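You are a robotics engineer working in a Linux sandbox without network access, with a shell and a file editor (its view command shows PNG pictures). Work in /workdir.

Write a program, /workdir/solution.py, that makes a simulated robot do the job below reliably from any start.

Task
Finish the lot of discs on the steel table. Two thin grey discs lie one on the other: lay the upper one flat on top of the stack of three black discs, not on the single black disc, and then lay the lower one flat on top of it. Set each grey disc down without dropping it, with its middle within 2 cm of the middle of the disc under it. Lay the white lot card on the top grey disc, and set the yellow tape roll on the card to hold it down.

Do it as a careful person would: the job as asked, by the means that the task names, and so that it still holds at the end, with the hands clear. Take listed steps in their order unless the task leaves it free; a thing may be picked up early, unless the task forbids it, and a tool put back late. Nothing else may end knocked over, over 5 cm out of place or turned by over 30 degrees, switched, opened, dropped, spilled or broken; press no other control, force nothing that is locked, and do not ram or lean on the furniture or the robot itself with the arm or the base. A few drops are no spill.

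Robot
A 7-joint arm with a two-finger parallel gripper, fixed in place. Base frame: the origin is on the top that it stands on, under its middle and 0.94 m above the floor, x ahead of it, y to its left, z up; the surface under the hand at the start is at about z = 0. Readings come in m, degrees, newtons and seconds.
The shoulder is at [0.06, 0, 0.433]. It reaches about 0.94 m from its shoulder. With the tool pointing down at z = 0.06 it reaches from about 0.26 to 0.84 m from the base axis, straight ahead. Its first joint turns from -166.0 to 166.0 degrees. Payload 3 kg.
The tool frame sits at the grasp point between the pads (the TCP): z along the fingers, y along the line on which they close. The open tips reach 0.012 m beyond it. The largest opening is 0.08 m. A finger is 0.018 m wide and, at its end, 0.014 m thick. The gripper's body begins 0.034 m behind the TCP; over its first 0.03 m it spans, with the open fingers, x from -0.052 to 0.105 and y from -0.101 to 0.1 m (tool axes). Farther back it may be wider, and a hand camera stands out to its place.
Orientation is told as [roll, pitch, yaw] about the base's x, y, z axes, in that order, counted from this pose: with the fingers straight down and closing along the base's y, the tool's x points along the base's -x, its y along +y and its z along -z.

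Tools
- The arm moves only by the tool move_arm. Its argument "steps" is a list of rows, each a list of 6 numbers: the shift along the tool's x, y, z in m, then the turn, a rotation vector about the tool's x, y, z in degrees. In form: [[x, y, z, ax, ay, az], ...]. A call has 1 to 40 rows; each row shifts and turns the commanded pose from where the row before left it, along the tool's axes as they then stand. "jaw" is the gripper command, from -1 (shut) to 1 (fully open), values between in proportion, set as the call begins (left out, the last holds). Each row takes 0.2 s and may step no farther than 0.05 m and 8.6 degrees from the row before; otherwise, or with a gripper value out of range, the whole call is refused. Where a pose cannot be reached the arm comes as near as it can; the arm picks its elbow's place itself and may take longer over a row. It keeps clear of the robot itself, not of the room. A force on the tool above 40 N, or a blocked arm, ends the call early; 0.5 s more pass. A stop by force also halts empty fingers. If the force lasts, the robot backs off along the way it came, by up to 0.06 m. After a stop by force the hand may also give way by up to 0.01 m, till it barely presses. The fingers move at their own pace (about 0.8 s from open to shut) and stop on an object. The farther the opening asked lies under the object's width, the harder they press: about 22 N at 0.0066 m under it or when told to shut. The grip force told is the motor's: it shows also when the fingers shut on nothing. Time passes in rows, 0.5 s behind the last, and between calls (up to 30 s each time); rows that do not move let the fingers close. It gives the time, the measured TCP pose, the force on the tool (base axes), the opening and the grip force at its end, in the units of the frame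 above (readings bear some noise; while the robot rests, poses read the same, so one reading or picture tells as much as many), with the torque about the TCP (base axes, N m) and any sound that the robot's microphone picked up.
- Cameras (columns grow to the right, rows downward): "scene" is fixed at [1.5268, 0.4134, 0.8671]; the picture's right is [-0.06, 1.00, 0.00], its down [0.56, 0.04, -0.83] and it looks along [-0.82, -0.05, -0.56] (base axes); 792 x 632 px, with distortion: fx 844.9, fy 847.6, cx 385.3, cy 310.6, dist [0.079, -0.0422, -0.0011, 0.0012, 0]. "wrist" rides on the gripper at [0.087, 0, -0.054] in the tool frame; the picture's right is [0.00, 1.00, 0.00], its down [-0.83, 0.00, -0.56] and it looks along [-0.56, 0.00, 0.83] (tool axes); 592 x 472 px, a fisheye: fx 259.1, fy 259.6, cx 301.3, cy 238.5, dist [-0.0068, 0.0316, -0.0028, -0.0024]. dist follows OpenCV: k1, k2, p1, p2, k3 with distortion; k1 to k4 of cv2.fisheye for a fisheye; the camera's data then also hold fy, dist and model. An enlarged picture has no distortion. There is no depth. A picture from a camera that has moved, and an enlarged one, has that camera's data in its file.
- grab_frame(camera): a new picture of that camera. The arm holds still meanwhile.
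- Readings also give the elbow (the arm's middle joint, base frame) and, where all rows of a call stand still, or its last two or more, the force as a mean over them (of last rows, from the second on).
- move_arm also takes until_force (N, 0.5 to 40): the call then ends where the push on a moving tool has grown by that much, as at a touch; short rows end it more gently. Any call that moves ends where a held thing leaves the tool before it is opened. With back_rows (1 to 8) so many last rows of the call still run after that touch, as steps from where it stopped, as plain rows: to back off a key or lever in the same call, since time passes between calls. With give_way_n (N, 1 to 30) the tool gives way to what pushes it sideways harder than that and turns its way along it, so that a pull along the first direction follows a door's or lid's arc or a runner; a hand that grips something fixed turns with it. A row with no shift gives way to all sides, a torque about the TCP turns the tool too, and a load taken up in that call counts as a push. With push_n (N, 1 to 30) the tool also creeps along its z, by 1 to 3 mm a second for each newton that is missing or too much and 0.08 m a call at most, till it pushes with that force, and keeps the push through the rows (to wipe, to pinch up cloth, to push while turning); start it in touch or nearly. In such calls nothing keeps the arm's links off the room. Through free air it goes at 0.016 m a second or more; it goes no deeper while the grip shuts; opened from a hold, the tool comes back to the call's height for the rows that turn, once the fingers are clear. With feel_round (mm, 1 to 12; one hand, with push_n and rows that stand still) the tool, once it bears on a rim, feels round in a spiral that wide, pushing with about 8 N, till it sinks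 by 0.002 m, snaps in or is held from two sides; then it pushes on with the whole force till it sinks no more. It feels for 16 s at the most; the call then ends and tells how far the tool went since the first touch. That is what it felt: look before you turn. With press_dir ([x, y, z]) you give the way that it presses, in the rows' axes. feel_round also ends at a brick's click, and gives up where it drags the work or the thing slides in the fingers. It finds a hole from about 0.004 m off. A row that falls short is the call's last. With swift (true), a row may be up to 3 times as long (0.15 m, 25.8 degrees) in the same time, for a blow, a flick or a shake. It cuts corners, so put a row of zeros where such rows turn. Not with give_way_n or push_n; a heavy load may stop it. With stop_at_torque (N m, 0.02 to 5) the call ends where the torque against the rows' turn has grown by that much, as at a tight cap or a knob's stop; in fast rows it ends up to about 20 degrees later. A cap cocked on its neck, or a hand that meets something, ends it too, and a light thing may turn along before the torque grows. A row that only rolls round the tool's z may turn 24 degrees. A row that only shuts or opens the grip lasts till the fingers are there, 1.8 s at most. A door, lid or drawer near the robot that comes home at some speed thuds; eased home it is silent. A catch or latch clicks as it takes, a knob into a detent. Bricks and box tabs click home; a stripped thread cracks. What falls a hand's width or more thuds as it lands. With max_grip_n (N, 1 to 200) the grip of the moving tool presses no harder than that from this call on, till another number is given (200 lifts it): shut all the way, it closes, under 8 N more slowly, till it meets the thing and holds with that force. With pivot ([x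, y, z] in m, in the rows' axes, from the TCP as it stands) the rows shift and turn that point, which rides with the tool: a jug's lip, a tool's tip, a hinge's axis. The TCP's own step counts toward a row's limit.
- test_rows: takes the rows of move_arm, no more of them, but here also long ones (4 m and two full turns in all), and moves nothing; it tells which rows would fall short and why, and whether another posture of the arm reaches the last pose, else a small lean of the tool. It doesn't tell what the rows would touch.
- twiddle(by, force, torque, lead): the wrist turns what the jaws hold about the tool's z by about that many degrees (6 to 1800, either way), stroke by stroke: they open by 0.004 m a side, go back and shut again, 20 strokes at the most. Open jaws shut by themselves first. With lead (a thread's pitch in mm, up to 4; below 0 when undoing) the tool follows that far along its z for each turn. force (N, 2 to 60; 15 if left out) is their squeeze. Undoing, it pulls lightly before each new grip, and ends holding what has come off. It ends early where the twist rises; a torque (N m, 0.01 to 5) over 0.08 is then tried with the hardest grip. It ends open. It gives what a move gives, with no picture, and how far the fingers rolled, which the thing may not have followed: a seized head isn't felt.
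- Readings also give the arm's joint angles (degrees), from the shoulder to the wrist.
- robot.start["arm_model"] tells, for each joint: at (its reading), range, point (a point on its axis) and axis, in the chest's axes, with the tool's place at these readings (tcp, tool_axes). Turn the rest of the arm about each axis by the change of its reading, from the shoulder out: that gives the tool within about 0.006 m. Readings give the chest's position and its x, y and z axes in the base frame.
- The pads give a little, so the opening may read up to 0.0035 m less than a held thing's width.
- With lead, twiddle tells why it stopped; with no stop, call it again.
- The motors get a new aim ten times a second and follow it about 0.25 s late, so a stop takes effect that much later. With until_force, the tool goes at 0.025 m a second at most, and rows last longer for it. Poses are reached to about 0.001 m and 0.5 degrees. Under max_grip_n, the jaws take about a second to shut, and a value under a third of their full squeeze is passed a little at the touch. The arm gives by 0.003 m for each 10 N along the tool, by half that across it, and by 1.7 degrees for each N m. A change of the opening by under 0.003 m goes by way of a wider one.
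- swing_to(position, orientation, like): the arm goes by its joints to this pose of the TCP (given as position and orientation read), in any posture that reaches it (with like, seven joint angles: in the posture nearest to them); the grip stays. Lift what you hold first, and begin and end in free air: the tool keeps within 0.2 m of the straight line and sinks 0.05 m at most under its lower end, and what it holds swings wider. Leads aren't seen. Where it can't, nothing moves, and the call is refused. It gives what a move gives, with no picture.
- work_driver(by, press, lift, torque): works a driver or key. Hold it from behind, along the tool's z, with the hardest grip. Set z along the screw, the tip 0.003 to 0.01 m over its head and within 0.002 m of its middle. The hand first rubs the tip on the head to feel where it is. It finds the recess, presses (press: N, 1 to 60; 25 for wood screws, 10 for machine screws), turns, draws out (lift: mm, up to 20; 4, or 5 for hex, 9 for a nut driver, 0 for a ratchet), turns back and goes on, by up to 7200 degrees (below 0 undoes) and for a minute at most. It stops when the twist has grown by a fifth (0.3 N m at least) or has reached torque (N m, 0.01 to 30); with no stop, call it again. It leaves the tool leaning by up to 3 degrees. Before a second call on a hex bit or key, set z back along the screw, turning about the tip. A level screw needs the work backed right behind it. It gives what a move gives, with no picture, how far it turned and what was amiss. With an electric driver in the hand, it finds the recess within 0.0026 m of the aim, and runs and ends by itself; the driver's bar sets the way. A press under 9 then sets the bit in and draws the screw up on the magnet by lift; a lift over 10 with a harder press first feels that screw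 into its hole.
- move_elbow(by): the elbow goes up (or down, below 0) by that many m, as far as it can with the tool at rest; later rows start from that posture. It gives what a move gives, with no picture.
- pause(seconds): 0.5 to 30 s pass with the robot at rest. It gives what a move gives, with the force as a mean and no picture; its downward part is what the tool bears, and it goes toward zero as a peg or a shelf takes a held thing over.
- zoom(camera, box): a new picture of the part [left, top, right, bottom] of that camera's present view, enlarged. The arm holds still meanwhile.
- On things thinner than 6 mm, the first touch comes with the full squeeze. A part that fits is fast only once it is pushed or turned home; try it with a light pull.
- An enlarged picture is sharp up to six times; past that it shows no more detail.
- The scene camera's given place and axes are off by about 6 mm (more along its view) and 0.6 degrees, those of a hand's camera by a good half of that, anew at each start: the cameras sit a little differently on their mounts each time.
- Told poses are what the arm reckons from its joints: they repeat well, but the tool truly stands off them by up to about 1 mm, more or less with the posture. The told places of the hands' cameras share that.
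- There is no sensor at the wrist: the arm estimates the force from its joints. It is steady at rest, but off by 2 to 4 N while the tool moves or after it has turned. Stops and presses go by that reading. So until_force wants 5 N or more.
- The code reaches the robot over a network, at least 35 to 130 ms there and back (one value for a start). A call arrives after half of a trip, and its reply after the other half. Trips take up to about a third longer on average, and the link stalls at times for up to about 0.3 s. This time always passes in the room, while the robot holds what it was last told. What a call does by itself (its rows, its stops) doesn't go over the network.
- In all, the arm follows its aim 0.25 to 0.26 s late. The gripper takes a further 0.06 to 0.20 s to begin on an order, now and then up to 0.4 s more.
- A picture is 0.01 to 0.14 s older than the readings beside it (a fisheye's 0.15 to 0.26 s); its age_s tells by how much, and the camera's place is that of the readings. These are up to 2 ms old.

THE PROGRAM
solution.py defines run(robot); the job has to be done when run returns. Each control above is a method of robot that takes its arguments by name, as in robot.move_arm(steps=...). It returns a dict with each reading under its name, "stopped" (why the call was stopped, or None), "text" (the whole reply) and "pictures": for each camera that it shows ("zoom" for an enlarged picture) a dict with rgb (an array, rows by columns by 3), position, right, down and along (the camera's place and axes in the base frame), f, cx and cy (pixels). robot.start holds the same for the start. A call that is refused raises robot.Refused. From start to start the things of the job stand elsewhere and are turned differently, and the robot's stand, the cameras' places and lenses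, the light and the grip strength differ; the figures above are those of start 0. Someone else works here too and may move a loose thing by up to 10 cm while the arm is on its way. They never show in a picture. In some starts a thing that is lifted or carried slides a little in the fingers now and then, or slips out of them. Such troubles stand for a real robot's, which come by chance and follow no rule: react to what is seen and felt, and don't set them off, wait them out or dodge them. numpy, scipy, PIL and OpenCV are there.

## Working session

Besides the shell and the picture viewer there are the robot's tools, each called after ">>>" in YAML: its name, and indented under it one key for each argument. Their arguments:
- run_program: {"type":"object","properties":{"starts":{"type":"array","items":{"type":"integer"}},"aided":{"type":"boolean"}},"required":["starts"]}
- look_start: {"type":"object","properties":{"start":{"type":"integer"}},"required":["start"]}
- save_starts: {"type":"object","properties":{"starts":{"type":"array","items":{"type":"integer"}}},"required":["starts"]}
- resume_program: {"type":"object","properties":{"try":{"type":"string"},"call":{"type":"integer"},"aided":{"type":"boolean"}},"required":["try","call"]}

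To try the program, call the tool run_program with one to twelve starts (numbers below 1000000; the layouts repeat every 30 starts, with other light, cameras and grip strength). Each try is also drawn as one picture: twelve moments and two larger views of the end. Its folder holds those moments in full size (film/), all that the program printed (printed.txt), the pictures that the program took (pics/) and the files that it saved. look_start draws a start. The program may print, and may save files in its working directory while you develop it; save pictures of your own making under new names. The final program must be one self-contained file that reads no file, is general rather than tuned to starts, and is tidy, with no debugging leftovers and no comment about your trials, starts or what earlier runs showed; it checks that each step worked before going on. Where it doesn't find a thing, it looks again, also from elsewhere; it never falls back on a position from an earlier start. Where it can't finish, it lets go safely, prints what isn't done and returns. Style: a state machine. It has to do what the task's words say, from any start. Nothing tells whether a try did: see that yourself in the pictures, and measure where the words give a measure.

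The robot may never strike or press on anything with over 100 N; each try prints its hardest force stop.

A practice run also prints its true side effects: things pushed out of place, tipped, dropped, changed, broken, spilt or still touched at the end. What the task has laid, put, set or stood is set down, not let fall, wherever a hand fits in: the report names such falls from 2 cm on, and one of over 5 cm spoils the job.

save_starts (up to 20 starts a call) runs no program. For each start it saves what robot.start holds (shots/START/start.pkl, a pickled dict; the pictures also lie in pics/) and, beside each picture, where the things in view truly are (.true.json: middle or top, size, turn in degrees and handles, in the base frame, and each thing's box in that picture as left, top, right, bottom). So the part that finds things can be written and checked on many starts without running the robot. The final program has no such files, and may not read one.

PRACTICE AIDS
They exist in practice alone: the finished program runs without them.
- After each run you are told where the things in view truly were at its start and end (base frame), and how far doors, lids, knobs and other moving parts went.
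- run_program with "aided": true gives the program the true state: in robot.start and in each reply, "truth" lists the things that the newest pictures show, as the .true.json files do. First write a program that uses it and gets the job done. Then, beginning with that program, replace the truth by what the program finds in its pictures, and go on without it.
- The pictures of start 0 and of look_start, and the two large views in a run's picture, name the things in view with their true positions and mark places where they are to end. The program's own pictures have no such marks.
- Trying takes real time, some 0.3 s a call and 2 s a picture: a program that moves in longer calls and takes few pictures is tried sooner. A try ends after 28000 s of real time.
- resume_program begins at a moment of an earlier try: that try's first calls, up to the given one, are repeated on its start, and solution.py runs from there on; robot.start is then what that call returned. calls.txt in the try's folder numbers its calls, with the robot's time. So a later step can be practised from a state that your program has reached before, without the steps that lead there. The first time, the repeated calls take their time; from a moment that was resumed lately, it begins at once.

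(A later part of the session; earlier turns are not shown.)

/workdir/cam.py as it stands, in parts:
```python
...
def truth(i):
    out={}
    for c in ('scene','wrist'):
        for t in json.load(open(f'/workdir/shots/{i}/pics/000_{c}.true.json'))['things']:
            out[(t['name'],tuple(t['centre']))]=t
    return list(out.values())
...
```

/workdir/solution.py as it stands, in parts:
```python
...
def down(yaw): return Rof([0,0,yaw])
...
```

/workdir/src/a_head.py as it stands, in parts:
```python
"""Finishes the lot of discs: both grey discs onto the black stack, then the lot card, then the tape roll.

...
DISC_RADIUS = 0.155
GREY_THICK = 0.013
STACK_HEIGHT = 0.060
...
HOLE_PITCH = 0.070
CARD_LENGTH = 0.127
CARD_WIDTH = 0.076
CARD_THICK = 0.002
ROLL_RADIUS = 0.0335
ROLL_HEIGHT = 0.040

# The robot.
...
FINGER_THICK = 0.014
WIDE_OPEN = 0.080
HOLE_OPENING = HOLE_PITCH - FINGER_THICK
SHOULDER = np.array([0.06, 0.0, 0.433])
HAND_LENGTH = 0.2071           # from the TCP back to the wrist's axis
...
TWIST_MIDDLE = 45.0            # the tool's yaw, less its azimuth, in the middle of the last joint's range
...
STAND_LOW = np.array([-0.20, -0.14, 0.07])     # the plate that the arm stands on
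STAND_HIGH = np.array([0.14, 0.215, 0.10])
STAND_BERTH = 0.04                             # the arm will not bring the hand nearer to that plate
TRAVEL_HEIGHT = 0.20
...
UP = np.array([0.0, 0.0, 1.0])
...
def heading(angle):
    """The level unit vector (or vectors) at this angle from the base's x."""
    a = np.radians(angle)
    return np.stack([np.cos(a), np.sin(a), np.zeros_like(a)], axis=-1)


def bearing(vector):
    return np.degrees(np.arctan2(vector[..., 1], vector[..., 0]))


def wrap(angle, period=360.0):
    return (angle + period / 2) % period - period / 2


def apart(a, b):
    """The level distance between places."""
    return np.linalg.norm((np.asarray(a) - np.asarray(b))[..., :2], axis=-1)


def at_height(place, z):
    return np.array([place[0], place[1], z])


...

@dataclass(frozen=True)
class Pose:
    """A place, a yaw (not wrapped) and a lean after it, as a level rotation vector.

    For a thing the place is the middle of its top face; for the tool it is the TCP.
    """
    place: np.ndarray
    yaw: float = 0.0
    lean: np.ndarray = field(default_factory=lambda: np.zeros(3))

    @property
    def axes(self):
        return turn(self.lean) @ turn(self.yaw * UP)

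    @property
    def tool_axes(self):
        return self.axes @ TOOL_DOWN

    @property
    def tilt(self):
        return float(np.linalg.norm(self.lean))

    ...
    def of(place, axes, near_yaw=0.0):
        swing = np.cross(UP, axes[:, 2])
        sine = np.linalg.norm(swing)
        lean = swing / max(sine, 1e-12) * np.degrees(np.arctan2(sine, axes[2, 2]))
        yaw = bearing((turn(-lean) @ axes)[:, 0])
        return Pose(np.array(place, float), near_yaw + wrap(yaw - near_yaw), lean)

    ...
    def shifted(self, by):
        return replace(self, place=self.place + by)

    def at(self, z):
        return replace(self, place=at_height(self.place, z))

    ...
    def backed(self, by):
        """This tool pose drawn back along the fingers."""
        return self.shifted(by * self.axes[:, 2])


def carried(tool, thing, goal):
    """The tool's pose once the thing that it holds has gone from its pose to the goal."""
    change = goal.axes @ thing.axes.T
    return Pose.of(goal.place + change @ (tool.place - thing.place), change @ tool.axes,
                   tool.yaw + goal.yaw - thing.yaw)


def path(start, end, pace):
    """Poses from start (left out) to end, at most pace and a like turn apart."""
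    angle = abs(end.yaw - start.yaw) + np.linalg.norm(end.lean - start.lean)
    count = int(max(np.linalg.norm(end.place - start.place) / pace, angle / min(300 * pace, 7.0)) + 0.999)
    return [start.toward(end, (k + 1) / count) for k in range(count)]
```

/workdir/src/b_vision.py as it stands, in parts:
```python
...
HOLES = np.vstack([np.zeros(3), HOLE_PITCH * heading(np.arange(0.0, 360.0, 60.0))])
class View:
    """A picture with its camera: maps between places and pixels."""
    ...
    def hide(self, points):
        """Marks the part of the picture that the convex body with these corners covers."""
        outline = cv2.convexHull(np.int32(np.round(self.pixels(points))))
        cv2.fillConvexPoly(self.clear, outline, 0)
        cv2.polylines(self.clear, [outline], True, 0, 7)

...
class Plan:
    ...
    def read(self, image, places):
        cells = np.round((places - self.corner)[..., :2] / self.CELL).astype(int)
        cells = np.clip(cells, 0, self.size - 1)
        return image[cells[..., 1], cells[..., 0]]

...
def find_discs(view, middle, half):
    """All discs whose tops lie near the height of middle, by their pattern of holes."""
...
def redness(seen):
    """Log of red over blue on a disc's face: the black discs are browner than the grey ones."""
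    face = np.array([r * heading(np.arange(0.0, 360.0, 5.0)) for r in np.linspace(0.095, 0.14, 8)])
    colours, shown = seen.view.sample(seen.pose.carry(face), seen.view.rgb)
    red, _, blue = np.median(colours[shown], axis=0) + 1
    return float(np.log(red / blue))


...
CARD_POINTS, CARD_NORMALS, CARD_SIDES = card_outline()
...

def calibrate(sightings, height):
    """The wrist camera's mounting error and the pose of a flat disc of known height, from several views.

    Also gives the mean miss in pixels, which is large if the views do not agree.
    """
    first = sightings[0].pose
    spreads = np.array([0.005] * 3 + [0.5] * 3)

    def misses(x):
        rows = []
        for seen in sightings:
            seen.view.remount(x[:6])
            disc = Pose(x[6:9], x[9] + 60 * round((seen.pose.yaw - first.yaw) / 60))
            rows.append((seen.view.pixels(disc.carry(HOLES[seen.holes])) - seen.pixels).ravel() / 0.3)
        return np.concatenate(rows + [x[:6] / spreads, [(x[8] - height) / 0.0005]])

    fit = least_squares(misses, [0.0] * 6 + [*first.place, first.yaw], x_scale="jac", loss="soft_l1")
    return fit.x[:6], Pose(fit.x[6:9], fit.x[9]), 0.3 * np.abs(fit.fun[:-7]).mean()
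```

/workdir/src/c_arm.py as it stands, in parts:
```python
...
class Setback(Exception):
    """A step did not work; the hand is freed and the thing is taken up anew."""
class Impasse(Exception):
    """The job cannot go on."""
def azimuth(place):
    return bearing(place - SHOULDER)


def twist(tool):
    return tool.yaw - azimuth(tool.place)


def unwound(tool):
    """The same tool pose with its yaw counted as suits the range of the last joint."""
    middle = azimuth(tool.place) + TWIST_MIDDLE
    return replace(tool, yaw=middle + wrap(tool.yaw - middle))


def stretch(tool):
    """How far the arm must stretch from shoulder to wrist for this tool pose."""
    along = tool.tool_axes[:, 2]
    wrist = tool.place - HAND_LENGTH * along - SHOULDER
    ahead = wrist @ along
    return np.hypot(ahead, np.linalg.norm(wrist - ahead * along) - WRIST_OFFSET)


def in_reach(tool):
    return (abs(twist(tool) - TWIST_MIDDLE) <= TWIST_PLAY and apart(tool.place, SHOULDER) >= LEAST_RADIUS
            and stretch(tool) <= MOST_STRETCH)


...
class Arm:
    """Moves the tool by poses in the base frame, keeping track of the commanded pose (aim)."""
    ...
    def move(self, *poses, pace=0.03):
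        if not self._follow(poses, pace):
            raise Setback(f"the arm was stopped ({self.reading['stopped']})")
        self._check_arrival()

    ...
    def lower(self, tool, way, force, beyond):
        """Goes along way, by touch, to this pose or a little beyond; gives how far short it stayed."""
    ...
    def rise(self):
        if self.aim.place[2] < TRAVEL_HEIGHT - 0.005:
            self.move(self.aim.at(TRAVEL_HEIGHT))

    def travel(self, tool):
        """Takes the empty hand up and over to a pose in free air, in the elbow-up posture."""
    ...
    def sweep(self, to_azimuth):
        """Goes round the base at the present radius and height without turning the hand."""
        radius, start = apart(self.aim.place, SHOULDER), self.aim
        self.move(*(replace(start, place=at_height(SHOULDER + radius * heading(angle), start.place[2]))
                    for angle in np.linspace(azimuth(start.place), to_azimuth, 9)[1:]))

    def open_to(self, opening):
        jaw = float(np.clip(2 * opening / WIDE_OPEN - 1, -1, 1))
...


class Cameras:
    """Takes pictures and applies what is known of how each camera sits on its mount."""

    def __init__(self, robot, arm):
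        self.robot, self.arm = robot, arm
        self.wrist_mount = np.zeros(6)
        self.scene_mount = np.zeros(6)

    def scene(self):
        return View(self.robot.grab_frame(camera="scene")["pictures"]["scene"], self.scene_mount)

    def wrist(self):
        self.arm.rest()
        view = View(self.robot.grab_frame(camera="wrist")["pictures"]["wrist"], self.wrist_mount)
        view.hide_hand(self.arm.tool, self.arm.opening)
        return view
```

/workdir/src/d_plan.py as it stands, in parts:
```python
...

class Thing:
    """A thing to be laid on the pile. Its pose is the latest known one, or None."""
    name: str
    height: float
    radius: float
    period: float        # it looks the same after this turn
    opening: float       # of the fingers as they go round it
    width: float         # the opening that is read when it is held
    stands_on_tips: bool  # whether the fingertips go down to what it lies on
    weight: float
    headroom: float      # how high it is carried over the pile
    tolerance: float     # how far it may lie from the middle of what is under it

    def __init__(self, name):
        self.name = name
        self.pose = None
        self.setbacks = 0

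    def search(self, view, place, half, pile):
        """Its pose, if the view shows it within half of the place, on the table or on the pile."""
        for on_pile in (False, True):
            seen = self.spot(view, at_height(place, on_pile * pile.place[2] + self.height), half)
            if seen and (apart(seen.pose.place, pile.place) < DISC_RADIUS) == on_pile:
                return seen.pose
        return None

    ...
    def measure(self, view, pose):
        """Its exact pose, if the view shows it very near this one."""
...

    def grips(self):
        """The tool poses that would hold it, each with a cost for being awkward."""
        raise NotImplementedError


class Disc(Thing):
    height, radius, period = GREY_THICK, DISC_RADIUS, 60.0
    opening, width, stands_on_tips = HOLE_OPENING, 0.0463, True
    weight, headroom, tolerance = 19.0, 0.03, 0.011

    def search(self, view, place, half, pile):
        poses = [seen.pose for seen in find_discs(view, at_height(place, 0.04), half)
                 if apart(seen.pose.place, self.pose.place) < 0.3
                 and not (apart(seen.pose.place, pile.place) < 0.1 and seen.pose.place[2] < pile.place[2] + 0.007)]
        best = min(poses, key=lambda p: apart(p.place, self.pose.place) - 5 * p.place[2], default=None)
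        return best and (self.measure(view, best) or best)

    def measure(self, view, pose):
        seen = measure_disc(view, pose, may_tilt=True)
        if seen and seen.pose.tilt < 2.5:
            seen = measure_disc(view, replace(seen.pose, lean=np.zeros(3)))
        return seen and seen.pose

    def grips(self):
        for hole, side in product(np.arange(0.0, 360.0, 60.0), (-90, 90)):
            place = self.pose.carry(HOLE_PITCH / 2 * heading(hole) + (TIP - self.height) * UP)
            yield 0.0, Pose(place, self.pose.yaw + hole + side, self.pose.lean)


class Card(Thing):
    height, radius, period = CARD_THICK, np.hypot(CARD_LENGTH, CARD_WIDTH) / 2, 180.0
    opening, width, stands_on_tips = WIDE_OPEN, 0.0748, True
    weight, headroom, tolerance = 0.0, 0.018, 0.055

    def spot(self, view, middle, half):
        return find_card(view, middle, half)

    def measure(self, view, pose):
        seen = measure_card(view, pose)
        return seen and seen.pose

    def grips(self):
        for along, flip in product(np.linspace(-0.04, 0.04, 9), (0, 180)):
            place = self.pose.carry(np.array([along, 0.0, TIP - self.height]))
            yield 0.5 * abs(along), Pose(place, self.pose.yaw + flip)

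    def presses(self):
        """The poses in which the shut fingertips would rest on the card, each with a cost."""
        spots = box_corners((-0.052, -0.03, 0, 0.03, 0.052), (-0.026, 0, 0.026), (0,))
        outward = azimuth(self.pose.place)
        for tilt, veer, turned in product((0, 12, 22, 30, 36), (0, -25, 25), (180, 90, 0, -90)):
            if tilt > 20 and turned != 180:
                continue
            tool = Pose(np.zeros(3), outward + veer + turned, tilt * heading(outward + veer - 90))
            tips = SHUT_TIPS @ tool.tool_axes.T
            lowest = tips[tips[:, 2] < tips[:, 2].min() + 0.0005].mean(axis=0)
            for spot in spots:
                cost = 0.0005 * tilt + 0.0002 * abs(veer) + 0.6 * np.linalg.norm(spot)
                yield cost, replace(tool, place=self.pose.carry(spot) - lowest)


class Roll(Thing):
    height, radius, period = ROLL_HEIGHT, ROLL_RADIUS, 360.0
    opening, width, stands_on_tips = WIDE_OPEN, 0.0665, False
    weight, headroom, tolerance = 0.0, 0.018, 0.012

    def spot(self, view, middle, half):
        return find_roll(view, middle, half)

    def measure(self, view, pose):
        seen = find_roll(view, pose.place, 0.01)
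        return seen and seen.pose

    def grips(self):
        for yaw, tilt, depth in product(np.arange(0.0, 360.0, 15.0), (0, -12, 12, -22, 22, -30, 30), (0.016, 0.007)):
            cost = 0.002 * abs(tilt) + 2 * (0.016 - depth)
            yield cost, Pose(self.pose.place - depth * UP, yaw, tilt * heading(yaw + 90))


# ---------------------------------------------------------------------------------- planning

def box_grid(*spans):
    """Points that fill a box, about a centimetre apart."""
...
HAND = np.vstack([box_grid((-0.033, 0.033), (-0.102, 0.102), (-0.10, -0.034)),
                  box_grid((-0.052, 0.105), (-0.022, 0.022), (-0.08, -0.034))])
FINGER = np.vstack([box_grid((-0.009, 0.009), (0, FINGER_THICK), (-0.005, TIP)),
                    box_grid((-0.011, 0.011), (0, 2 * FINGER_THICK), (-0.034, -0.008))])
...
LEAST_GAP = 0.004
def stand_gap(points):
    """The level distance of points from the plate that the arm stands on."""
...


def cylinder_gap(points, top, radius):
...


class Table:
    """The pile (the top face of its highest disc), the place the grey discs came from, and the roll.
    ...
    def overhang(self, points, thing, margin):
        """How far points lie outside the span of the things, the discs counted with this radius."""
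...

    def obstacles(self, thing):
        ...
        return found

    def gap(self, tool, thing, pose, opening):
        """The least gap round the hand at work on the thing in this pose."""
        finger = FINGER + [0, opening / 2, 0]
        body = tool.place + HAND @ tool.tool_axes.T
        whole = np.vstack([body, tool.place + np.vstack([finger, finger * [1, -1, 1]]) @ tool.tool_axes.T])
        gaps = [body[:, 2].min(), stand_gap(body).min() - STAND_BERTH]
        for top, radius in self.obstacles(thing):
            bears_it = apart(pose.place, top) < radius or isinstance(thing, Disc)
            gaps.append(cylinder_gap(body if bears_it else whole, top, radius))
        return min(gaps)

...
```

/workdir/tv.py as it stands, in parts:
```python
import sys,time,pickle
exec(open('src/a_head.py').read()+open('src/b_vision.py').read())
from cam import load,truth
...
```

View /workdir/v/roll.png

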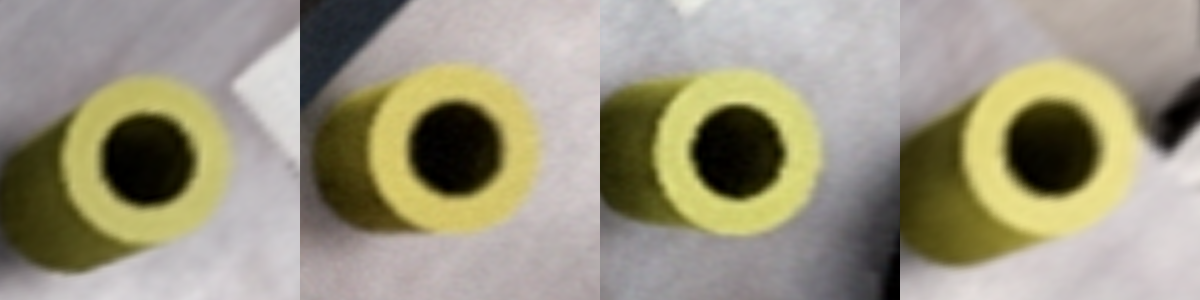

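```bash
cd /workdir; python3 - <<'E'
a=open('src/a_head.py').read()
a=a.replace("ROLL_HEIGHT = 0.040\n","ROLL_WALL = 0.015\nROLL_HEIGHT = 0.040\n")
a=a.replace("HOLE_OPENING = HOLE_PITCH - FINGER_THICK\n","")
open('src/a_head.py','w').write(a)

d=open('src/d_plan.py').read()
d=d.replace('''class Thing:
    """A thing to be laid on the pile. Its pose is the latest known one, or None."""
    name: str
    height: float
    radius: float
    period: float        # it looks the same after this turn
    opening: float       # of the fingers as they go round it
    width: float         # the opening that is read when it is held
    stands_on_tips: bool  # whether the fingertips go down to what it lies on
    weight: float
    headroom: float      # how high it is carried over the pile
    tolerance: float     # how far it may lie from the middle of what is under it

    def __init__(self, name):
        self.name = name
        self.pose = None
        self.setbacks = 0
''','''@dataclass(frozen=True)
class Grip:
    """A way to take hold of a thing."""
    tool: Pose
    opening: float      # of the fingers as they go in
    width: float        # what the opening reads while they hold it
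    cost: float = 0.0


class Thing:
    """A thing to be laid on the pile. Its pose is the latest known one, or None."""
    height: float
    radius: float
    thin: bool          # to grip it, the fingertips go down to what it lies on
    weight: float
    headroom: float     # how high it is carried over the pile
    tolerance: float    # how far from its aim it may come to lie

    def __init__(self, name, pose=None):
        self.name, self.pose = name, pose
''')
d=d.replace('''        """The tool poses that would hold it, each with a cost for being awkward."""''','''        """The ways to hold it where it lies, the awkward ones with a cost."""''')
d=d.replace('''    height, radius, period = GREY_THICK, DISC_RADIUS, 60.0
    opening, width, stands_on_tips = HOLE_OPENING, 0.0463, True
''','''    height, radius, thin = GREY_THICK, DISC_RADIUS, True
''')
d=d.replace('''            yield 0.0, Pose(place, self.pose.yaw + hole + side, self.pose.lean)''','''            yield Grip(Pose(place, self.pose.yaw + hole + side, self.pose.lean), HOLE_PITCH - FINGER_THICK, 0.0463)''')
d=d.replace('''    height, radius, period = CARD_THICK, np.hypot(CARD_LENGTH, CARD_WIDTH) / 2, 180.0
    opening, width, stands_on_tips = WIDE_OPEN, 0.0748, True
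    weight, headroom, tolerance = 0.0, 0.018, 0.055
''','''    height, radius, thin = CARD_THICK, np.hypot(CARD_LENGTH, CARD_WIDTH) / 2, True
    weight, headroom, tolerance = 0.0, 0.018, 0.03
''')
d=d.replace('''            yield 0.5 * abs(along), Pose(place, self.pose.yaw + flip)''','''            yield Grip(Pose(place, self.pose.yaw + flip), WIDE_OPEN, 0.0748, 0.5 * abs(along))''')
d=d.replace('''        """The poses in which the shut fingertips would rest on the card, each with a cost."""''','''        """The ways to rest the shut fingertips on the card; leaning outward they reach farther."""''')
d=d.replace('''                yield cost, replace(tool, place=self.pose.carry(spot) - lowest)''','''                yield Grip(replace(tool, place=self.pose.carry(spot) - lowest), 0.0, 0.0, cost)''')
d=d.replace('''    height, radius, period = ROLL_HEIGHT, ROLL_RADIUS, 360.0
    opening, width, stands_on_tips = WIDE_OPEN, 0.0665, False
''','''    height, radius, thin = ROLL_HEIGHT, ROLL_RADIUS, False
''')
d=d[:d.index("        for yaw, tilt, depth in product")]+'''        """Round the outside or, where that leaves too little room, by the wall with a finger in the bore."""
        wall = ROLL_RADIUS - ROLL_WALL / 2
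        for yaw, tilt in product(np.arange(0.0, 360.0, 15.0), (0, -10, 10, -17, 17, -24, 24)):
            tool, cost = Pose(self.pose.place, yaw, tilt * heading(yaw + 90)), 0.002 * abs(tilt)
            for depth in (0.016, 0.007):
                yield Grip(tool.shifted(-depth * UP), WIDE_OPEN, 0.0665, cost + 2 * (0.016 - depth))
            for side in (-90, 90):
                by_wall = tool.shifted(wall * heading(yaw + side)).backed(-0.005)
                yield Grip(by_wall, 2 * wall - FINGER_THICK, 0.016, cost + 0.06)
'''+d[d.index("\n\n# ---------------------------------------------------------------------------------- planning"):]
d=d[:d.index("    def gap(self")]+'''    def gap(self, grip, thing):
        """The least gap round the hand in this grip."""
        finger = FINGER + [0, grip.opening / 2, 0]
        whole = grip.tool.place + np.vstack([HAND, finger, finger * [1, -1, 1]]) @ grip.tool.tool_axes.T
        body = whole[:len(HAND)]
        gaps = [body[:, 2].min(), stand_gap(body).min() - STAND_BERTH]
        for top, radius in self.obstacles(thing):
            works_on_it = apart(grip.tool.place, top) < radius and grip.tool.place[2] > top[2]
            gaps.append(cylinder_gap(body if works_on_it or isinstance(thing, Disc) else whole, top, radius))
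        return min(gaps)

    def strain(self, grip, thing):
        """A cost for the lack of reach and room in this grip; infinite if it cannot be used."""
        gap = self.gap(grip, thing) if in_reach(grip.tool) else 0.0
        if gap < LEAST_GAP:
            return np.inf
        return 2 * max(0.0, 0.025 - gap) + 2 * max(0.0, stretch(grip.tool) - 0.69)

    def usable(self, grips, thing):
        """Those of the grips that can be used, with their full costs, the best first."""
        kept = []
        for grip in grips:
            tool = unwound(grip.tool)
            cost = grip.cost + self.strain(replace(grip, tool=tool), thing)
            if np.isfinite(cost):
                cost += 0.5 * self.overhang(tool.place + HAND @ tool.tool_axes.T, thing, DISC_RADIUS)
                kept.append(replace(grip, tool=tool, cost=cost + 0.00003 * abs(twist(tool) - TWIST_MIDDLE)))
        return sorted(kept, key=lambda grip: grip.cost)

    def goal(self, thing, grip, base):
        """The best pose in which to lay the thing, held in this grip, on the place base, or None."""
        inward = -heading(azimuth(base))
        options = []
        for back, turned in product(np.linspace(0.0, 0.6 * thing.tolerance, 3), np.arange(-90.0, 181.0, 15.0)):
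            yaw = thing.pose.yaw + azimuth(base) + turned - grip.tool.yaw
            pose = Pose(base + back * inward + thing.height * UP, yaw)
            cost = self.strain(replace(grip, tool=carried(grip.tool, thing.pose, pose)), thing)
            options.append((cost + 3 * back + 0.0001 * abs(turned - twist(grip.tool)), pose))
        cost, pose = min(options, key=lambda option: option[0])
        return pose if np.isfinite(cost) else None

    def grip(self, thing, base):
        """The best grip with which the thing can also be laid on the place base, or None."""
        return next((grip for grip in self.usable(thing.grips(), thing)[:30] if self.goal(thing, grip, base)), None)

    def drag(self, card):
        """A press on the card and a shift that bring it to where it can be pinched, or None."""
        shifts = []
        for length, angle in product(np.arange(0.03, 0.2, 0.02), np.arange(0.0, 360.0, 15.0)):
            shift = length * heading(angle)
            moved = Card(card.name, card.pose.shifted(shift))
            if (apart(moved.pose.place, SHOULDER) < 0.76 and self.overhang(moved.pose.place[None], card, 0.08) == 0
                    and self.slides_freely(card, shift)):
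                shifts += [(0.3 * length + grip.cost, shift) for grip in self.usable(moved.grips(), moved)[:1]]
        pairs = product(shifts, self.usable(card.presses(), card))
        for (_, shift), press in sorted(pairs, key=lambda pair: pair[0][0] + pair[1].cost)[:1500]:
            way = path(press.tool, press.tool.shifted(shift), 0.015)
            if all(np.isfinite(self.strain(replace(press, tool=tool), card)) for tool in reversed(way)):
                return press, shift
        return None

    def slides_freely(self, card, shift):
        outline = card.pose.carry(CARD_POINTS)
        swept = np.vstack([outline + part * shift for part in np.linspace(0, 1, 8)])
        return all(apart(swept, top).min() - radius >= min(0.012, apart(outline, top).min() - radius - 0.001)
                   for top, radius in self.obstacles(card))

    def card_place(self):
        """The middle of the pile's top, or as near to it as the roll can be stood."""
        beyond = max(0.0, apart(self.pile.place, SHOULDER) - 0.775)
        return self.pile.place - beyond * heading(azimuth(self.pile.place))

    def spare_place(self, card):
        """A place on the table that the grey discs have left free, well away from the card."""
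        places = at_height(self.source + 0.3 * (self.middle - self.source), 0.0) + HOLES
        return max(places, key=lambda place: min(apart(place, card.pose.place), 0.3) + min(stand_gap(place), 0.22)
                   - 0.1 * apart(place, places[0]))

    def lookout(self, place):
        """A tool pose from which the wrist camera looks at the place from the middle of the table."""
        yaw = bearing(place - self.middle)
        spot = place - 0.08 * heading(yaw)
        outward, radius = azimuth(spot), np.clip(apart(spot, SHOULDER), 0.38, 0.74)
        turned = TWIST_MIDDLE + np.clip(wrap(yaw - outward - TWIST_MIDDLE), -135, 135)
        return Pose(at_height(SHOULDER + radius * heading(outward), TRAVEL_HEIGHT), outward + turned)

    def way_up(self, thing):
        """The poses by which the thing rises to where it clears the pile, sliding out from under the stand."""
        level = replace(thing.pose, lean=np.zeros(3))
        height = max(self.pile.place[2] + thing.height, level.place[2]) + thing.headroom
        under = thing.radius + 0.015 - stand_gap(level.place)
        if under <= 0:
            return [level.at(height)]
        low = level.at(STAND_LOW[2] - 0.008)
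        out = low.shifted(under * heading(bearing(level.place - np.clip(level.place, STAND_LOW, STAND_HIGH))))
        return [low, out, out.at(height)]
'''
open('src/d_plan.py','w').write(d)
E
cat > src/e_job.py <<'E'


# --------------------------------------------------------------------------------------- job

class State(Enum):
    SURVEY = auto()
    CALIBRATE = auto()
    FIND = auto()
    PLAN = auto()
    DRAG = auto()
    TAKE = auto()
    CARRY = auto()
    SET_DOWN = auto()
    CHECK = auto()
    RECOVER = auto()
    GIVE_UP = auto()
    LEAVE = auto()
    DONE = auto()


@dataclass
class Errand:
    """A thing to be laid on the pile or, if aside, on a spare place of the table."""
    thing: Thing
    aside: bool = False
    tries: int = 0


MOST_TRIES = 10
MOST_SETBACKS = 25
HOVER = 0.05          # the last look is taken this far above the grip
TOUCH = 6.0           # the force that tells of a touch


class Job:
    """The state machine: each state is the method of its name and gives the next state."""

    def __init__(self, robot):
        self.robot = robot
        self.arm = Arm(robot)
        self.cameras = Cameras(robot, self.arm)
        self.greys = [Disc("the upper grey disc"), Disc("the lower grey disc")]
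        self.card, self.roll = Card("the lot card"), Roll("the tape roll")
        self.errands = [Errand(thing) for thing in (*self.greys, self.card, self.roll)]
        self.overviews = self.take_overviews()
        self.table = None
        self.calibrated = False
        self.grip = None      # the grip that is planned or in use
        self.shift = None     # how the card is to be dragged
        self.lifted = None    # where the held thing came up to, clear of everything
        self.goal = None      # where it is to lie
        self.setbacks = 0

    def run(self):
        state = State.SURVEY
        while state is not State.DONE:
            try:
                state = getattr(self, state.name.lower())()
            except (Setback, self.robot.Refused) as trouble:
                print(f"{state.name}: {trouble}")
                self.setbacks += 1
                ending = state in (State.GIVE_UP, State.LEAVE)
                state = State.DONE if ending else State.RECOVER if self.setbacks < MOST_SETBACKS else State.GIVE_UP
            except Impasse as trouble:
                print(f"{state.name}: {trouble}")
                state = State.GIVE_UP
        left = [errand.thing.name for errand in self.errands if not errand.aside]
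        print("Not laid on the stack: " + ", ".join(left) if left else "The lot is finished.")

    @property
    def thing(self):
        return self.errands[0].thing

    @property
    def base(self):
        """The place on which the present thing is to be laid."""
        if self.errands[0].aside:
            return self.table.spare_place(self.card)
        if self.thing is self.roll:
            return self.card.pose.place
        return self.table.card_place() if self.thing is self.card else self.table.pile.place

    # Finding the lot.

    def take_overviews(self):
        """The scene camera's first view, then both cameras' views with the hand high up in other places."""
        yield View(self.robot.start["pictures"]["scene"])
        first = azimuth(self.arm.aim.place)
        self.arm.move(self.arm.aim.at(0.55))
        for angle in first + np.array([0, 40, -40, -80]):
            self.arm.travel(Pose(at_height(SHOULDER + 0.42 * heading(angle), 0.55), angle))
            yield self.cameras.scene()
            yield self.cameras.wrist()

    def survey(self):
        """Tells the stack by its height, and the upper grey disc by its colour."""
        middle, half = np.array([0.5, 0.0, 0.0]), 0.8
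        for view in self.overviews:
            discs = sorted(find_discs(view, middle + 0.035 * UP, half), key=lambda seen: -seen.pose.place[2])
            greys = [seen.pose for seen in discs[1:] if redness(seen) < redness(discs[0]) - 0.04]
            if greys:
                for disc in self.greys:
                    disc.pose = greys[0]
                self.table = Table(discs[0].pose.at(STACK_HEIGHT), greys[0].place, self.roll)
                for thing in (self.card, self.roll):
                    thing.pose = thing.search(view, middle, half, self.table.pile)
                self.arm.sweep(azimuth(self.table.middle))
                return State.CALIBRATE
        raise Impasse("the stack and the grey discs are not to be seen")

    def calibrate(self):
        """Measures the stack, and with it how the wrist camera sits, from three sides and two heights."""
        stack, sightings = self.table.pile.place, []
        for turned in (-60, 60, 180):
            outward = azimuth(stack)
            spot = SHOULDER + min(apart(stack, SHOULDER) - 0.03, 0.75) * heading(outward)
            high = Pose(at_height(spot, TRAVEL_HEIGHT), outward + turned)
            self.arm.travel(high)
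            for tool in (high, high.at(STACK_HEIGHT + 0.065)):
                if tool is not high:
                    self.arm.move(tool)
                tops = [seen for seen in find_discs(self.cameras.wrist(), stack, 0.2)
                        if abs(seen.pose.place[2] - STACK_HEIGHT) < 0.018]
                if not tops:
                    break
                sightings.append(tops[0])
                stack = at_height(tops[0].pose.place, STACK_HEIGHT)
        if len(sightings) < 4:
            raise Setback("the stack is not where it seemed to be")
        mount, pile, miss = fit_mount(sightings, STACK_HEIGHT)
        if miss > 0.8:
            raise Setback("the views of the stack do not agree")
        self.cameras.wrist_mount, self.table.pile, self.calibrated = mount, pile, True
        return State.FIND

    def places_to_look(self):
        """Where the thing was last seen; where the scene camera shows it; then all round the table."""
        thing, table = self.thing, self.table
        if thing.pose:
            yield thing.pose.place
        self.arm.travel(table.lookout(table.source))
        hint = thing.search(self.cameras.scene(), table.middle, 0.6, table.pile)
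        if hint:
            yield hint.place
        yield from table.middle + 0.25 * heading(bearing(table.pile.place - table.source) + np.arange(0, 360, 60))

    def find(self):
        errand, thing = self.errands[0], self.thing
        errand.tries += 1
        if errand.tries > MOST_TRIES:
            raise Impasse(f"too many tries with {thing.name}")
        for place in self.places_to_look():
            self.arm.travel(self.table.lookout(place))
            view = self.cameras.wrist()
            pose = thing.search(view, place, 0.25, self.table.pile)
            if pose:
                thing.pose = pose
                self.note_roll(view)
                return State.PLAN
        raise Impasse(f"{thing.name} is not to be seen")

    def note_roll(self, view):
        """Keeps the place of the roll up to date while it is only something to stay clear of."""
        if self.thing is not self.roll:
            self.roll.pose = self.roll.search(view, self.thing.pose.place, 0.3, self.table.pile) or self.roll.pose

    # Taking a thing up.

    def plan(self):
        thing = self.thing
        self.grip = self.table.grip(thing, self.base)
        if self.grip:
            return State.TAKE
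        if thing is self.card:
            drag = self.table.drag(thing)
            if drag:
                self.grip, self.shift = drag
                return State.DRAG
            if self.roll.pose and apart(self.roll.pose.place, thing.pose.place) < 0.25:
                self.errands.insert(0, Errand(self.roll, aside=True))
                return State.FIND
        raise Impasse(f"{thing.name} is out of reach")

    def approach(self):
        """Brings the hand over the grip, and corrects the grip by a last look at the thing."""
        thing, hover = self.thing, self.grip.tool.backed(HOVER)
        above = hover.at(TRAVEL_HEIGHT)
        self.arm.travel(above.shifted(0.04 * heading(bearing(self.table.middle - above.place))))
        self.arm.open_to(self.grip.opening)
        self.arm.move(above, hover, pace=0.02)
        view = self.cameras.wrist()
        pose = thing.measure(view, thing.pose)
        if pose is None:
            raise Setback(f"{thing.name} is no longer where it was seen")
        self.grip = replace(self.grip, tool=carried(self.grip.tool, thing.pose, pose))
        thing.pose = pose
        self.note_roll(view)
        if self.table.gap(self.grip, thing) < LEAST_GAP / 2:
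            raise Setback(f"there is no room for the hand at {thing.name}")
        self.arm.move(self.grip.tool.backed(HOVER - 0.008), pace=0.01)

    def drag(self):
        """Draws the card over the table with the shut fingertips."""
        self.approach()
        self.arm.move(self.grip.tool.shifted(0.03 * UP), pace=0.01)
        if abs(self.arm.lower(self.grip.tool, -UP, TOUCH, beyond=0.005)) > 0.004:
            raise Setback("the fingertips did not come to rest on the card")
        pressed = self.arm.tool.shifted(-0.0012 * UP)
        self.arm.move(pressed, pressed.shifted(self.shift), pace=0.005)
        self.arm.move(self.arm.aim.shifted(0.03 * UP), pace=0.01)
        self.card.pose = self.card.pose.shifted(self.shift)
        return State.FIND

    def take(self):
        self.approach()
        thing, tool = self.thing, self.grip.tool
        short = self.arm.lower(tool, tool.tool_axes[:, 2], TOUCH, beyond=0.005 if thing.thin else 0.0)
        if short > 0.004:
            raise Setback(f"the fingers met something above {thing.name}")
        if short < -0.0025:
            self.arm.move(tool, pace=0.002)
        self.arm.open_to(0.0)
        if not self.holds():
            raise Setback(f"the fingers did not get hold of {thing.name}")
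        return State.CARRY

    def holds(self):
        return self.grip is not None and self.grip.width > 0 and abs(self.arm.opening - self.grip.width) < 0.004

    def held_pose(self):
        return carried(self.thing.pose, self.grip.tool, self.arm.tool)

    def bring(self, start, *poses, pace):
        """Takes the held thing from start through the poses."""
        steps = [start]
        for pose in poses:
            steps += path(steps[-1], pose, pace)
        self.arm.move(*(carried(self.grip.tool, self.thing.pose, pose) for pose in steps[1:]))
        if not self.holds():
            raise Setback(f"{self.thing.name} has left the fingers")

    # Laying it down.

    def carry(self):
        thing = self.thing
        way = self.table.way_up(thing)
        self.lifted = way[-1]
        self.bring(thing.pose, *way, pace=0.007)
        self.goal = self.table.goal(thing, self.grip, self.base)
        if self.goal is None:
            raise Setback(f"{thing.name} cannot be laid in this grip")
        self.bring(self.lifted, self.goal.at(self.lifted.place[2]), pace=0.015)
        return State.SET_DOWN

    def lower_held(self, pose):
        """Lowers the held thing toward the pose till its weight is borne; gives how far short it stayed."""
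        weight = self.thing.weight
        return self.arm.lower(carried(self.grip.tool, self.thing.pose, pose), -UP, max(TOUCH, weight),
                              beyond=0.005 + 0.0006 * weight)

    def release(self):
        self.arm.open_to(self.grip.opening)
        self.arm.move(self.arm.aim.backed(0.025), pace=0.005)
        self.grip = None

    def set_down(self):
        if self.lower_held(self.goal) > 0.02 or not self.holds():
            raise Setback(f"{self.thing.name} did not come down where it should")
        self.thing.pose = self.goal
        self.release()
        return State.CHECK

    def check(self):
        """Looks at the thing as it lies; it is taken up again unless it lies flat and in its place."""
        thing, base = self.thing, self.base
        self.arm.move(self.arm.aim.shifted(0.06 * UP))
        view = self.cameras.wrist()
        pose = thing.measure(view, self.goal) or thing.search(view, base, 0.2, self.table.pile)
        if pose is None:
            raise Setback(f"{thing.name} does not show where it was laid")
        thing.pose = pose
        if self.errands[0].aside:
            self.errands.pop(0)
            return State.FIND
        if thing is self.roll:
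            base = self.check_card(view)
        if pose.tilt or abs(pose.place[2] - self.goal.place[2]) > 0.005 or apart(pose.place, base) > thing.tolerance:
            raise Setback(f"{thing.name} does not lie in its place")
        if thing in self.greys:
            self.table.pile = pose.at(self.goal.place[2])
        self.errands.pop(0)
        return State.FIND if self.errands else State.LEAVE

    def check_card(self, view):
        """Where the card lies under the roll."""
        ring = ROLL_RADIUS * heading(np.arange(0.0, 360.0, 15.0))
        view.hide(self.roll.pose.place + np.vstack([ring, ring - ROLL_HEIGHT * UP]))
        pose = self.card.measure(view, self.card.pose)
        if pose is None:
            raise Setback("the card does not show under the roll")
        self.card.pose = pose
        return pose.place

    # When things go wrong, and at the end.

    def let_go(self):
        """Sets down whatever is held where it can lie flat, and lifts the hand away."""
        if self.holds():
            held, thing = self.held_pose(), self.thing
            from_pile = apart(held.place, self.table.pile.place)
            if 0.05 < from_pile < DISC_RADIUS + thing.radius and self.lifted:
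                self.bring(held, held.at(self.lifted.place[2]), self.lifted, pace=0.01)
                held = self.lifted
            self.lower_held(held.at(thing.height))
        if self.grip:
            if self.lifted:
                self.thing.pose = self.held_pose()
            self.release()
        self.lifted = None
        self.arm.rise()

    def recover(self):
        self.let_go()
        return State.FIND if self.calibrated else State.SURVEY

    def give_up(self):
        self.let_go()
        return State.DONE

    def leave(self):
        self.arm.travel(self.table.lookout(self.table.middle).at(TRAVEL_HEIGHT + 0.1))
        return State.DONE


def run(robot):
    Job(robot).run()
E
sed -i 's/^def calibrate(sightings, height):/def fit_mount(sightings, height):/' src/b_vision.py
cat > src/z_dev.py <<'E'


# dev logging
import time as _time, functools as _ft
_log = open('log.txt', 'w')
def _P(*x): print(*x, file=_log, flush=True)
def _fmt(p): return 'None' if p is None else f'{np.round(p.place*1000,1).tolist()} y{p.yaw:.1f} t{p.tilt:.1f}'
class _Spy:
    def __init__(s, r): s.r = r; s.start = r.start; s.Refused = r.Refused; s.n = 0; s.truth = r.start.get('truth'); s.seen={}
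    def __getattr__(s, name):
        def call(**k):
            s.n += 1
            try: l = getattr(s.r, name)(**k)
            except s.r.Refused as e:
                _P('   REFUSED', name, e); raise
            if name == 'grab_frame':
                s.truth = l.get('truth')
                _P(f'   {s.n} pic {k["camera"]}', [(t['name'][:6], t['centre'], t['yaw'], t['tilt']) for t in s.truth or [] if t['name'] in ('thin grey disc','index card','tape roll') or (t['name']=='black disc' and t['centre'][2]>0.04)])
            elif name != 'pause':
                _P(f'   {s.n} {name} n{len(k.get("steps",[]))}', {a: round(b,2) for a, b in k.items() if a in ('jaw','until_force')}, 't', l['t'], l['position'], l['orientation'], 'F', l['contact_force'], 'op', l['opening'], 'g', l['grasp_force'], 'q3', l['joint angles'][2], 'q4', l['joint angles'][3], (l['stopped'] or '')[:200].replace('the force on the tool changed by as much as was asked','touch'), [x for x in l['text'].split('\n') if 'sound' in x or 'heard' in x] or '')
            return l
        return call
def _wrap_state(name):
    f = getattr(Job, name)
    def g(self):
        th = self.errands[0].thing if self.errands else None
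        _P(name.upper(), th and th.name, _fmt(th and th.pose)); t0 = _time.process_time()
        try: r = f(self)
        except Exception as e:
            _P('  !!', type(e).__name__, e); raise
        _P('  ->', r.name, 'thing', _fmt(th and th.pose), 'grip', _fmt(self.grip and self.grip.tool), f'cpu {_time.process_time()-t0:.1f}')
        return r
    setattr(Job, name, g)
for _s in State:
    if _s is not State.DONE: _wrap_state(_s.name.lower())
_fm = fit_mount
def fit_mount(s, h):
    _P('  sightings', [(_fmt(x.pose), len(x.holes)) for x in s]); r = _fm(s, h); _P('  mount', np.round(r[0][:3]*1000,2), np.round(r[0][3:],2), _fmt(r[1]), 'miss', round(r[2],3)); return r
def run(robot):
    Job(_Spy(robot)).run()
E
cat > build.sh <<'E'
#!/bin/bash
cd /workdir; cat src/a_head.py src/b_vision.py src/c_arm.py src/d_plan.py src/e_job.py > solution.py
[ "$1" = dev ] && cat src/z_dev.py >> solution.py
python3 -m py_compile solution.py && wc -l solution.py
E
chmod +x build.sh; ./build.sh dev
cat > tp.py <<'E'
import sys,time
exec(''.join(open('src/'+f).read() for f in ('a_head.py','b_vision.py','c_arm.py','d_plan.py')))
from cam import load,truth
def setup(i):
    T=truth(i); g=lambda n:[t for t in T if t['name']==n]
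    P=lambda t:Pose(np.array([*t['centre'][:2],t['foot_top_z'][1]]),t['yaw'])
    st=P(max(g('black disc'),key=lambda t:t['centre'][2])); gs=sorted(map(P,g('thin grey disc')),key=lambda p:-p.place[2])
    return st,gs,P(g('index card')[0]),P(g('tape roll')[0])
if __name__=='__main__':
  for i in [int(a) for a in sys.argv[1:]] or range(30):
    st,gs,c,r=setup(i); roll=Roll('r',r); tb=Table(st,gs[0].place,roll); line=f'{i}:'; t0=time.time()
    for gp in gs:
        d=Disc('d',gp); g=tb.grip(d,tb.pile.place); t=g.tool; go=tb.goal(d,g,tb.pile.place); e=carried(t,gp,go)
        line+=f' D tw{twist(t):.0f}->{twist(e):.0f} s{stretch(e):.3f} off{apart(go.place,st.place)*1000:.0f}'
        tb.pile=tb.pile.shifted(GREY_THICK*UP)
    card=Card('c',c); g=tb.grip(card,tb.card_place())
    if g is None:
        dr=tb.drag(card)
        if dr is None:
            sp=tb.spare_place(card); gr=tb.grip(roll,sp); line+=f' PARK {sp.round(2)} {gr.opening}'; roll.pose=Pose(sp+0.04*UP); dr=tb.drag(card)
        p,sh=dr; p=p.tool; line+=f' | drag tilt{p.tilt:.0f} tw{twist(p):.0f} s{stretch(p):.3f} off{apart(p.place,c.place)*1000:.0f} len{np.linalg.norm(sh):.2f} dir{wrap(bearing(sh)-azimuth(c.place)-180):.0f}'
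        card.pose=c.shifted(sh); g=tb.grip(card,tb.card_place())
    go=tb.goal(card,g,tb.card_place()); t=g.tool
    line+=f' | C tw{twist(t):.0f} s{stretch(t):.3f} off{apart(t.place,card.pose.place)*1000:.0f} gap{tb.gap(g,card)*1000:.0f} ->off{apart(go.place,st.place)*1000:.0f}'
    g=tb.grip(roll,go.place); g2=tb.goal(roll,g,go.place); t=g.tool
    line+=f' | R op{g.opening*1000:.0f} tw{twist(t):.0f} tilt{t.tilt:.0f} z{t.place[2]*1000:.0f} gap{tb.gap(g,roll)*1000:.0f} ->off{apart(g2.place,go.place)*1000:.0f} {time.time()-t0:.1f}s'
    print(line,flush=True)
E
python3 tp.py
```

```text
1327 solution.py
0: D tw25->3 s0.688 off0 D tw25->28 s0.668 off0 PARK [0.36 0.32 0.  ] 0.08 | drag tilt30 tw155 s0.694 off24 len0.09 dir-1 | C tw-96 s0.690 off0 gap46 ->off0 | R op80 tw43 tilt0 z24 gap58 ->off0 0.8s
1: D tw31->-90 s0.697 off0 D tw31->90 s0.695 off0 PARK [ 0.53 -0.03  0.  ] 0.08 | drag tilt36 tw180 s0.710 off26 len0.13 dir-4 | C tw103 s0.678 off0 gap46 ->off28 | R op80 tw48 tilt0 z24 gap58 ->off0 0.7s
2: D tw25->32 s0.660 off0 D tw90->90 s0.673 off0 | C tw32 s0.645 off0 gap21 ->off0 | R op80 tw31 tilt0 z24 gap58 ->off0 0.4s
3: D tw25->3 s0.688 off0 D tw25->28 s0.668 off0 | C tw-34 s0.603 off0 gap28 ->off0 | R op80 tw-54 tilt0 z24 gap25 ->off0 0.3s
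4: D tw25->3 s0.688 off0 D tw25->28 s0.668 off0 | C tw170 s0.674 off0 gap44 ->off0 | R op80 tw75 tilt0 z24 gap26 ->off0 0.4s
5: D tw25->3 s0.688 off0 D tw25->28 s0.668 off0 | C tw-24 s0.681 off0 gap41 ->off0 | R op80 tw-88 tilt0 z24 gap21 ->off0 0.3s
6: D tw25->32 s0.660 off0 D tw90->90 s0.673 off0 | C tw17 s0.645 off0 gap28 ->off0 | R op80 tw-89 tilt0 z24 gap40 ->off0 0.3s
7: D tw25->3 s0.688 off0 D tw25->28 s0.668 off0 | C tw127 s0.689 off20 gap20 ->off0 | R op80 tw-89 tilt0 z24 gap48 ->off0 0.3s
8: D tw25->32 s0.660 off0 D tw90->90 s0.673 off0 | C tw83 s0.642 off30 gap28 ->off0 | R op80 tw-87 tilt0 z24 gap37 ->off0 0.3s
9: D tw25->32 s0.660 off0 D tw90->90 s0.673 off0 | C tw100 s0.543 off0 gap37 ->off0 | R op80 tw-54 tilt0 z24 gap25 ->off0 0.3s
10: D tw26->-90 s0.699 off0 D tw25->90 s0.696 off0 | C tw29 s0.690 off20 gap11 ->off30 | R op80 tw-89 tilt0 z24 gap42 ->off0 0.3s
11: D tw25->3 s0.688 off0 D tw25->28 s0.668 off0 | drag tilt12 tw64 s0.691 off47 len0.09 dir11 | C tw-39 s0.681 off0 gap34 ->off0 | R op80 tw27 tilt0 z24 gap20 ->off0 0.5s
12: D tw26->-90 s0.699 off0 D tw25->90 s0.696 off0 PARK [0.39 0.35 0.  ] 0.08 | drag tilt30 tw183 s0.691 off57 len0.11 dir9 | C tw68 s0.690 off0 gap46 ->off30 | R op80 tw43 tilt0 z24 gap58 ->off0 0.7s
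13: D tw25->3 s0.688 off0 D tw25->28 s0.668 off0 | drag tilt30 tw182 s0.688 off39 len0.09 dir-7 | C tw96 s0.685 off0 gap46 ->off0 | R op80 tw26 tilt0 z24 gap47 ->off0 0.6s
14: D tw25->32 s0.659 off0 D tw90->90 s0.673 off0 | C tw2 s0.501 off40 gap5 ->off0 | R op80 tw41 tilt10 z24 gap39 ->off0 0.3s
15: D tw25->32 s0.660 off0 D tw90->90 s0.673 off0 | C tw58 s0.687 off10 gap46 ->off0 | R op80 tw-87 tilt0 z24 gap37 ->off0 0.3s
16: D tw25->3 s0.688 off0 D tw25->28 s0.668 off0 | drag tilt12 tw90 s0.686 off47 len0.19 dir-6 | C tw-31 s0.585 off0 gap28 ->off0 | R op80 tw-88 tilt0 z24 gap28 ->off0 0.4s
17: D tw25->32 s0.659 off0 D tw90->90 s0.673 off0 | C tw-28 s0.561 off0 gap6 ->off0 | R op80 tw31 tilt0 z24 gap58 ->off0 0.4s
18: D tw26->-90 s0.699 off0 D tw25->90 s0.696 off0 | drag tilt12 tw25 s0.692 off21 len0.19 dir13 | C tw89 s0.568 off0 gap29 ->off30 | R op80 tw23 tilt0 z24 gap58 ->off0 0.6s
19: D tw31->-90 s0.697 off0 D tw31->90 s0.695 off0 | drag tilt30 tw157 s0.707 off39 len0.11 dir26 | C tw190 s0.689 off10 gap24 ->off28 | R op80 tw42 tilt0 z24 gap58 ->off0 0.4s
20: D tw25->3 s0.688 off0 D tw25->28 s0.668 off0 | C tw47 s0.685 off20 gap26 ->off0 | R op80 tw-54 tilt0 z24 gap25 ->off0 0.3s
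21: D tw25->3 s0.688 off0 D tw25->28 s0.668 off0 | C tw-11 s0.579 off0 gap40 ->off0 | R op80 tw35 tilt0 z24 gap58 ->off0 0.3s
22: D tw25->3 s0.688 off0 D tw25->28 s0.668 off0 | C tw51 s0.684 off10 gap7 ->off0 | R op80 tw35 tilt0 z24 gap58 ->off0 0.4s
23: D tw25->32 s0.660 off0 D tw90->90 s0.673 off0 | C tw-9 s0.700 off40 gap46 ->off0 | R op80 tw-54 tilt0 z24 gap25 ->off0 0.3s
24: D tw25->32 s0.659 off0 D tw90->90 s0.673 off0 | C tw190 s0.700 off40 gap36 ->off0 | R op80 tw36 tilt0 z24 gap58 ->off0 0.4s
25: D tw25->3 s0.688 off0 D tw25->28 s0.668 off0 | C tw51 s0.692 off40 gap6 ->off0 | R op80 tw-89 tilt0 z24 gap39 ->off0 0.3s
26: D tw26->-90 s0.699 off0 D tw25->90 s0.696 off0 PARK [0.39 0.35 0.  ] 0.08 | drag tilt30 tw179 s0.690 off38 len0.19 dir13 | C tw-68 s0.609 off0 gap39 ->off30 | R op80 tw43 tilt0 z24 gap58 ->off0 0.8s
27: D tw25->3 s0.688 off0 D tw25->28 s0.668 off0 | C tw-59 s0.691 off0 gap28 ->off0 | R op80 tw34 tilt0 z24 gap58 ->off0 0.4s
28: D tw25->3 s0.688 off0 D tw25->28 s0.668 off0 | C tw-18 s0.633 off0 gap46 ->off0 | R op38 tw30 tilt17 z35 gap10 ->off0 0.2s
29: D tw25->3 s0.688 off0 D tw25->28 s0.668 off0 | C tw103 s0.680 off0 gap6 ->off0 | R op80 tw41 tilt0 z24 gap51 ->off0 0.4s
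```

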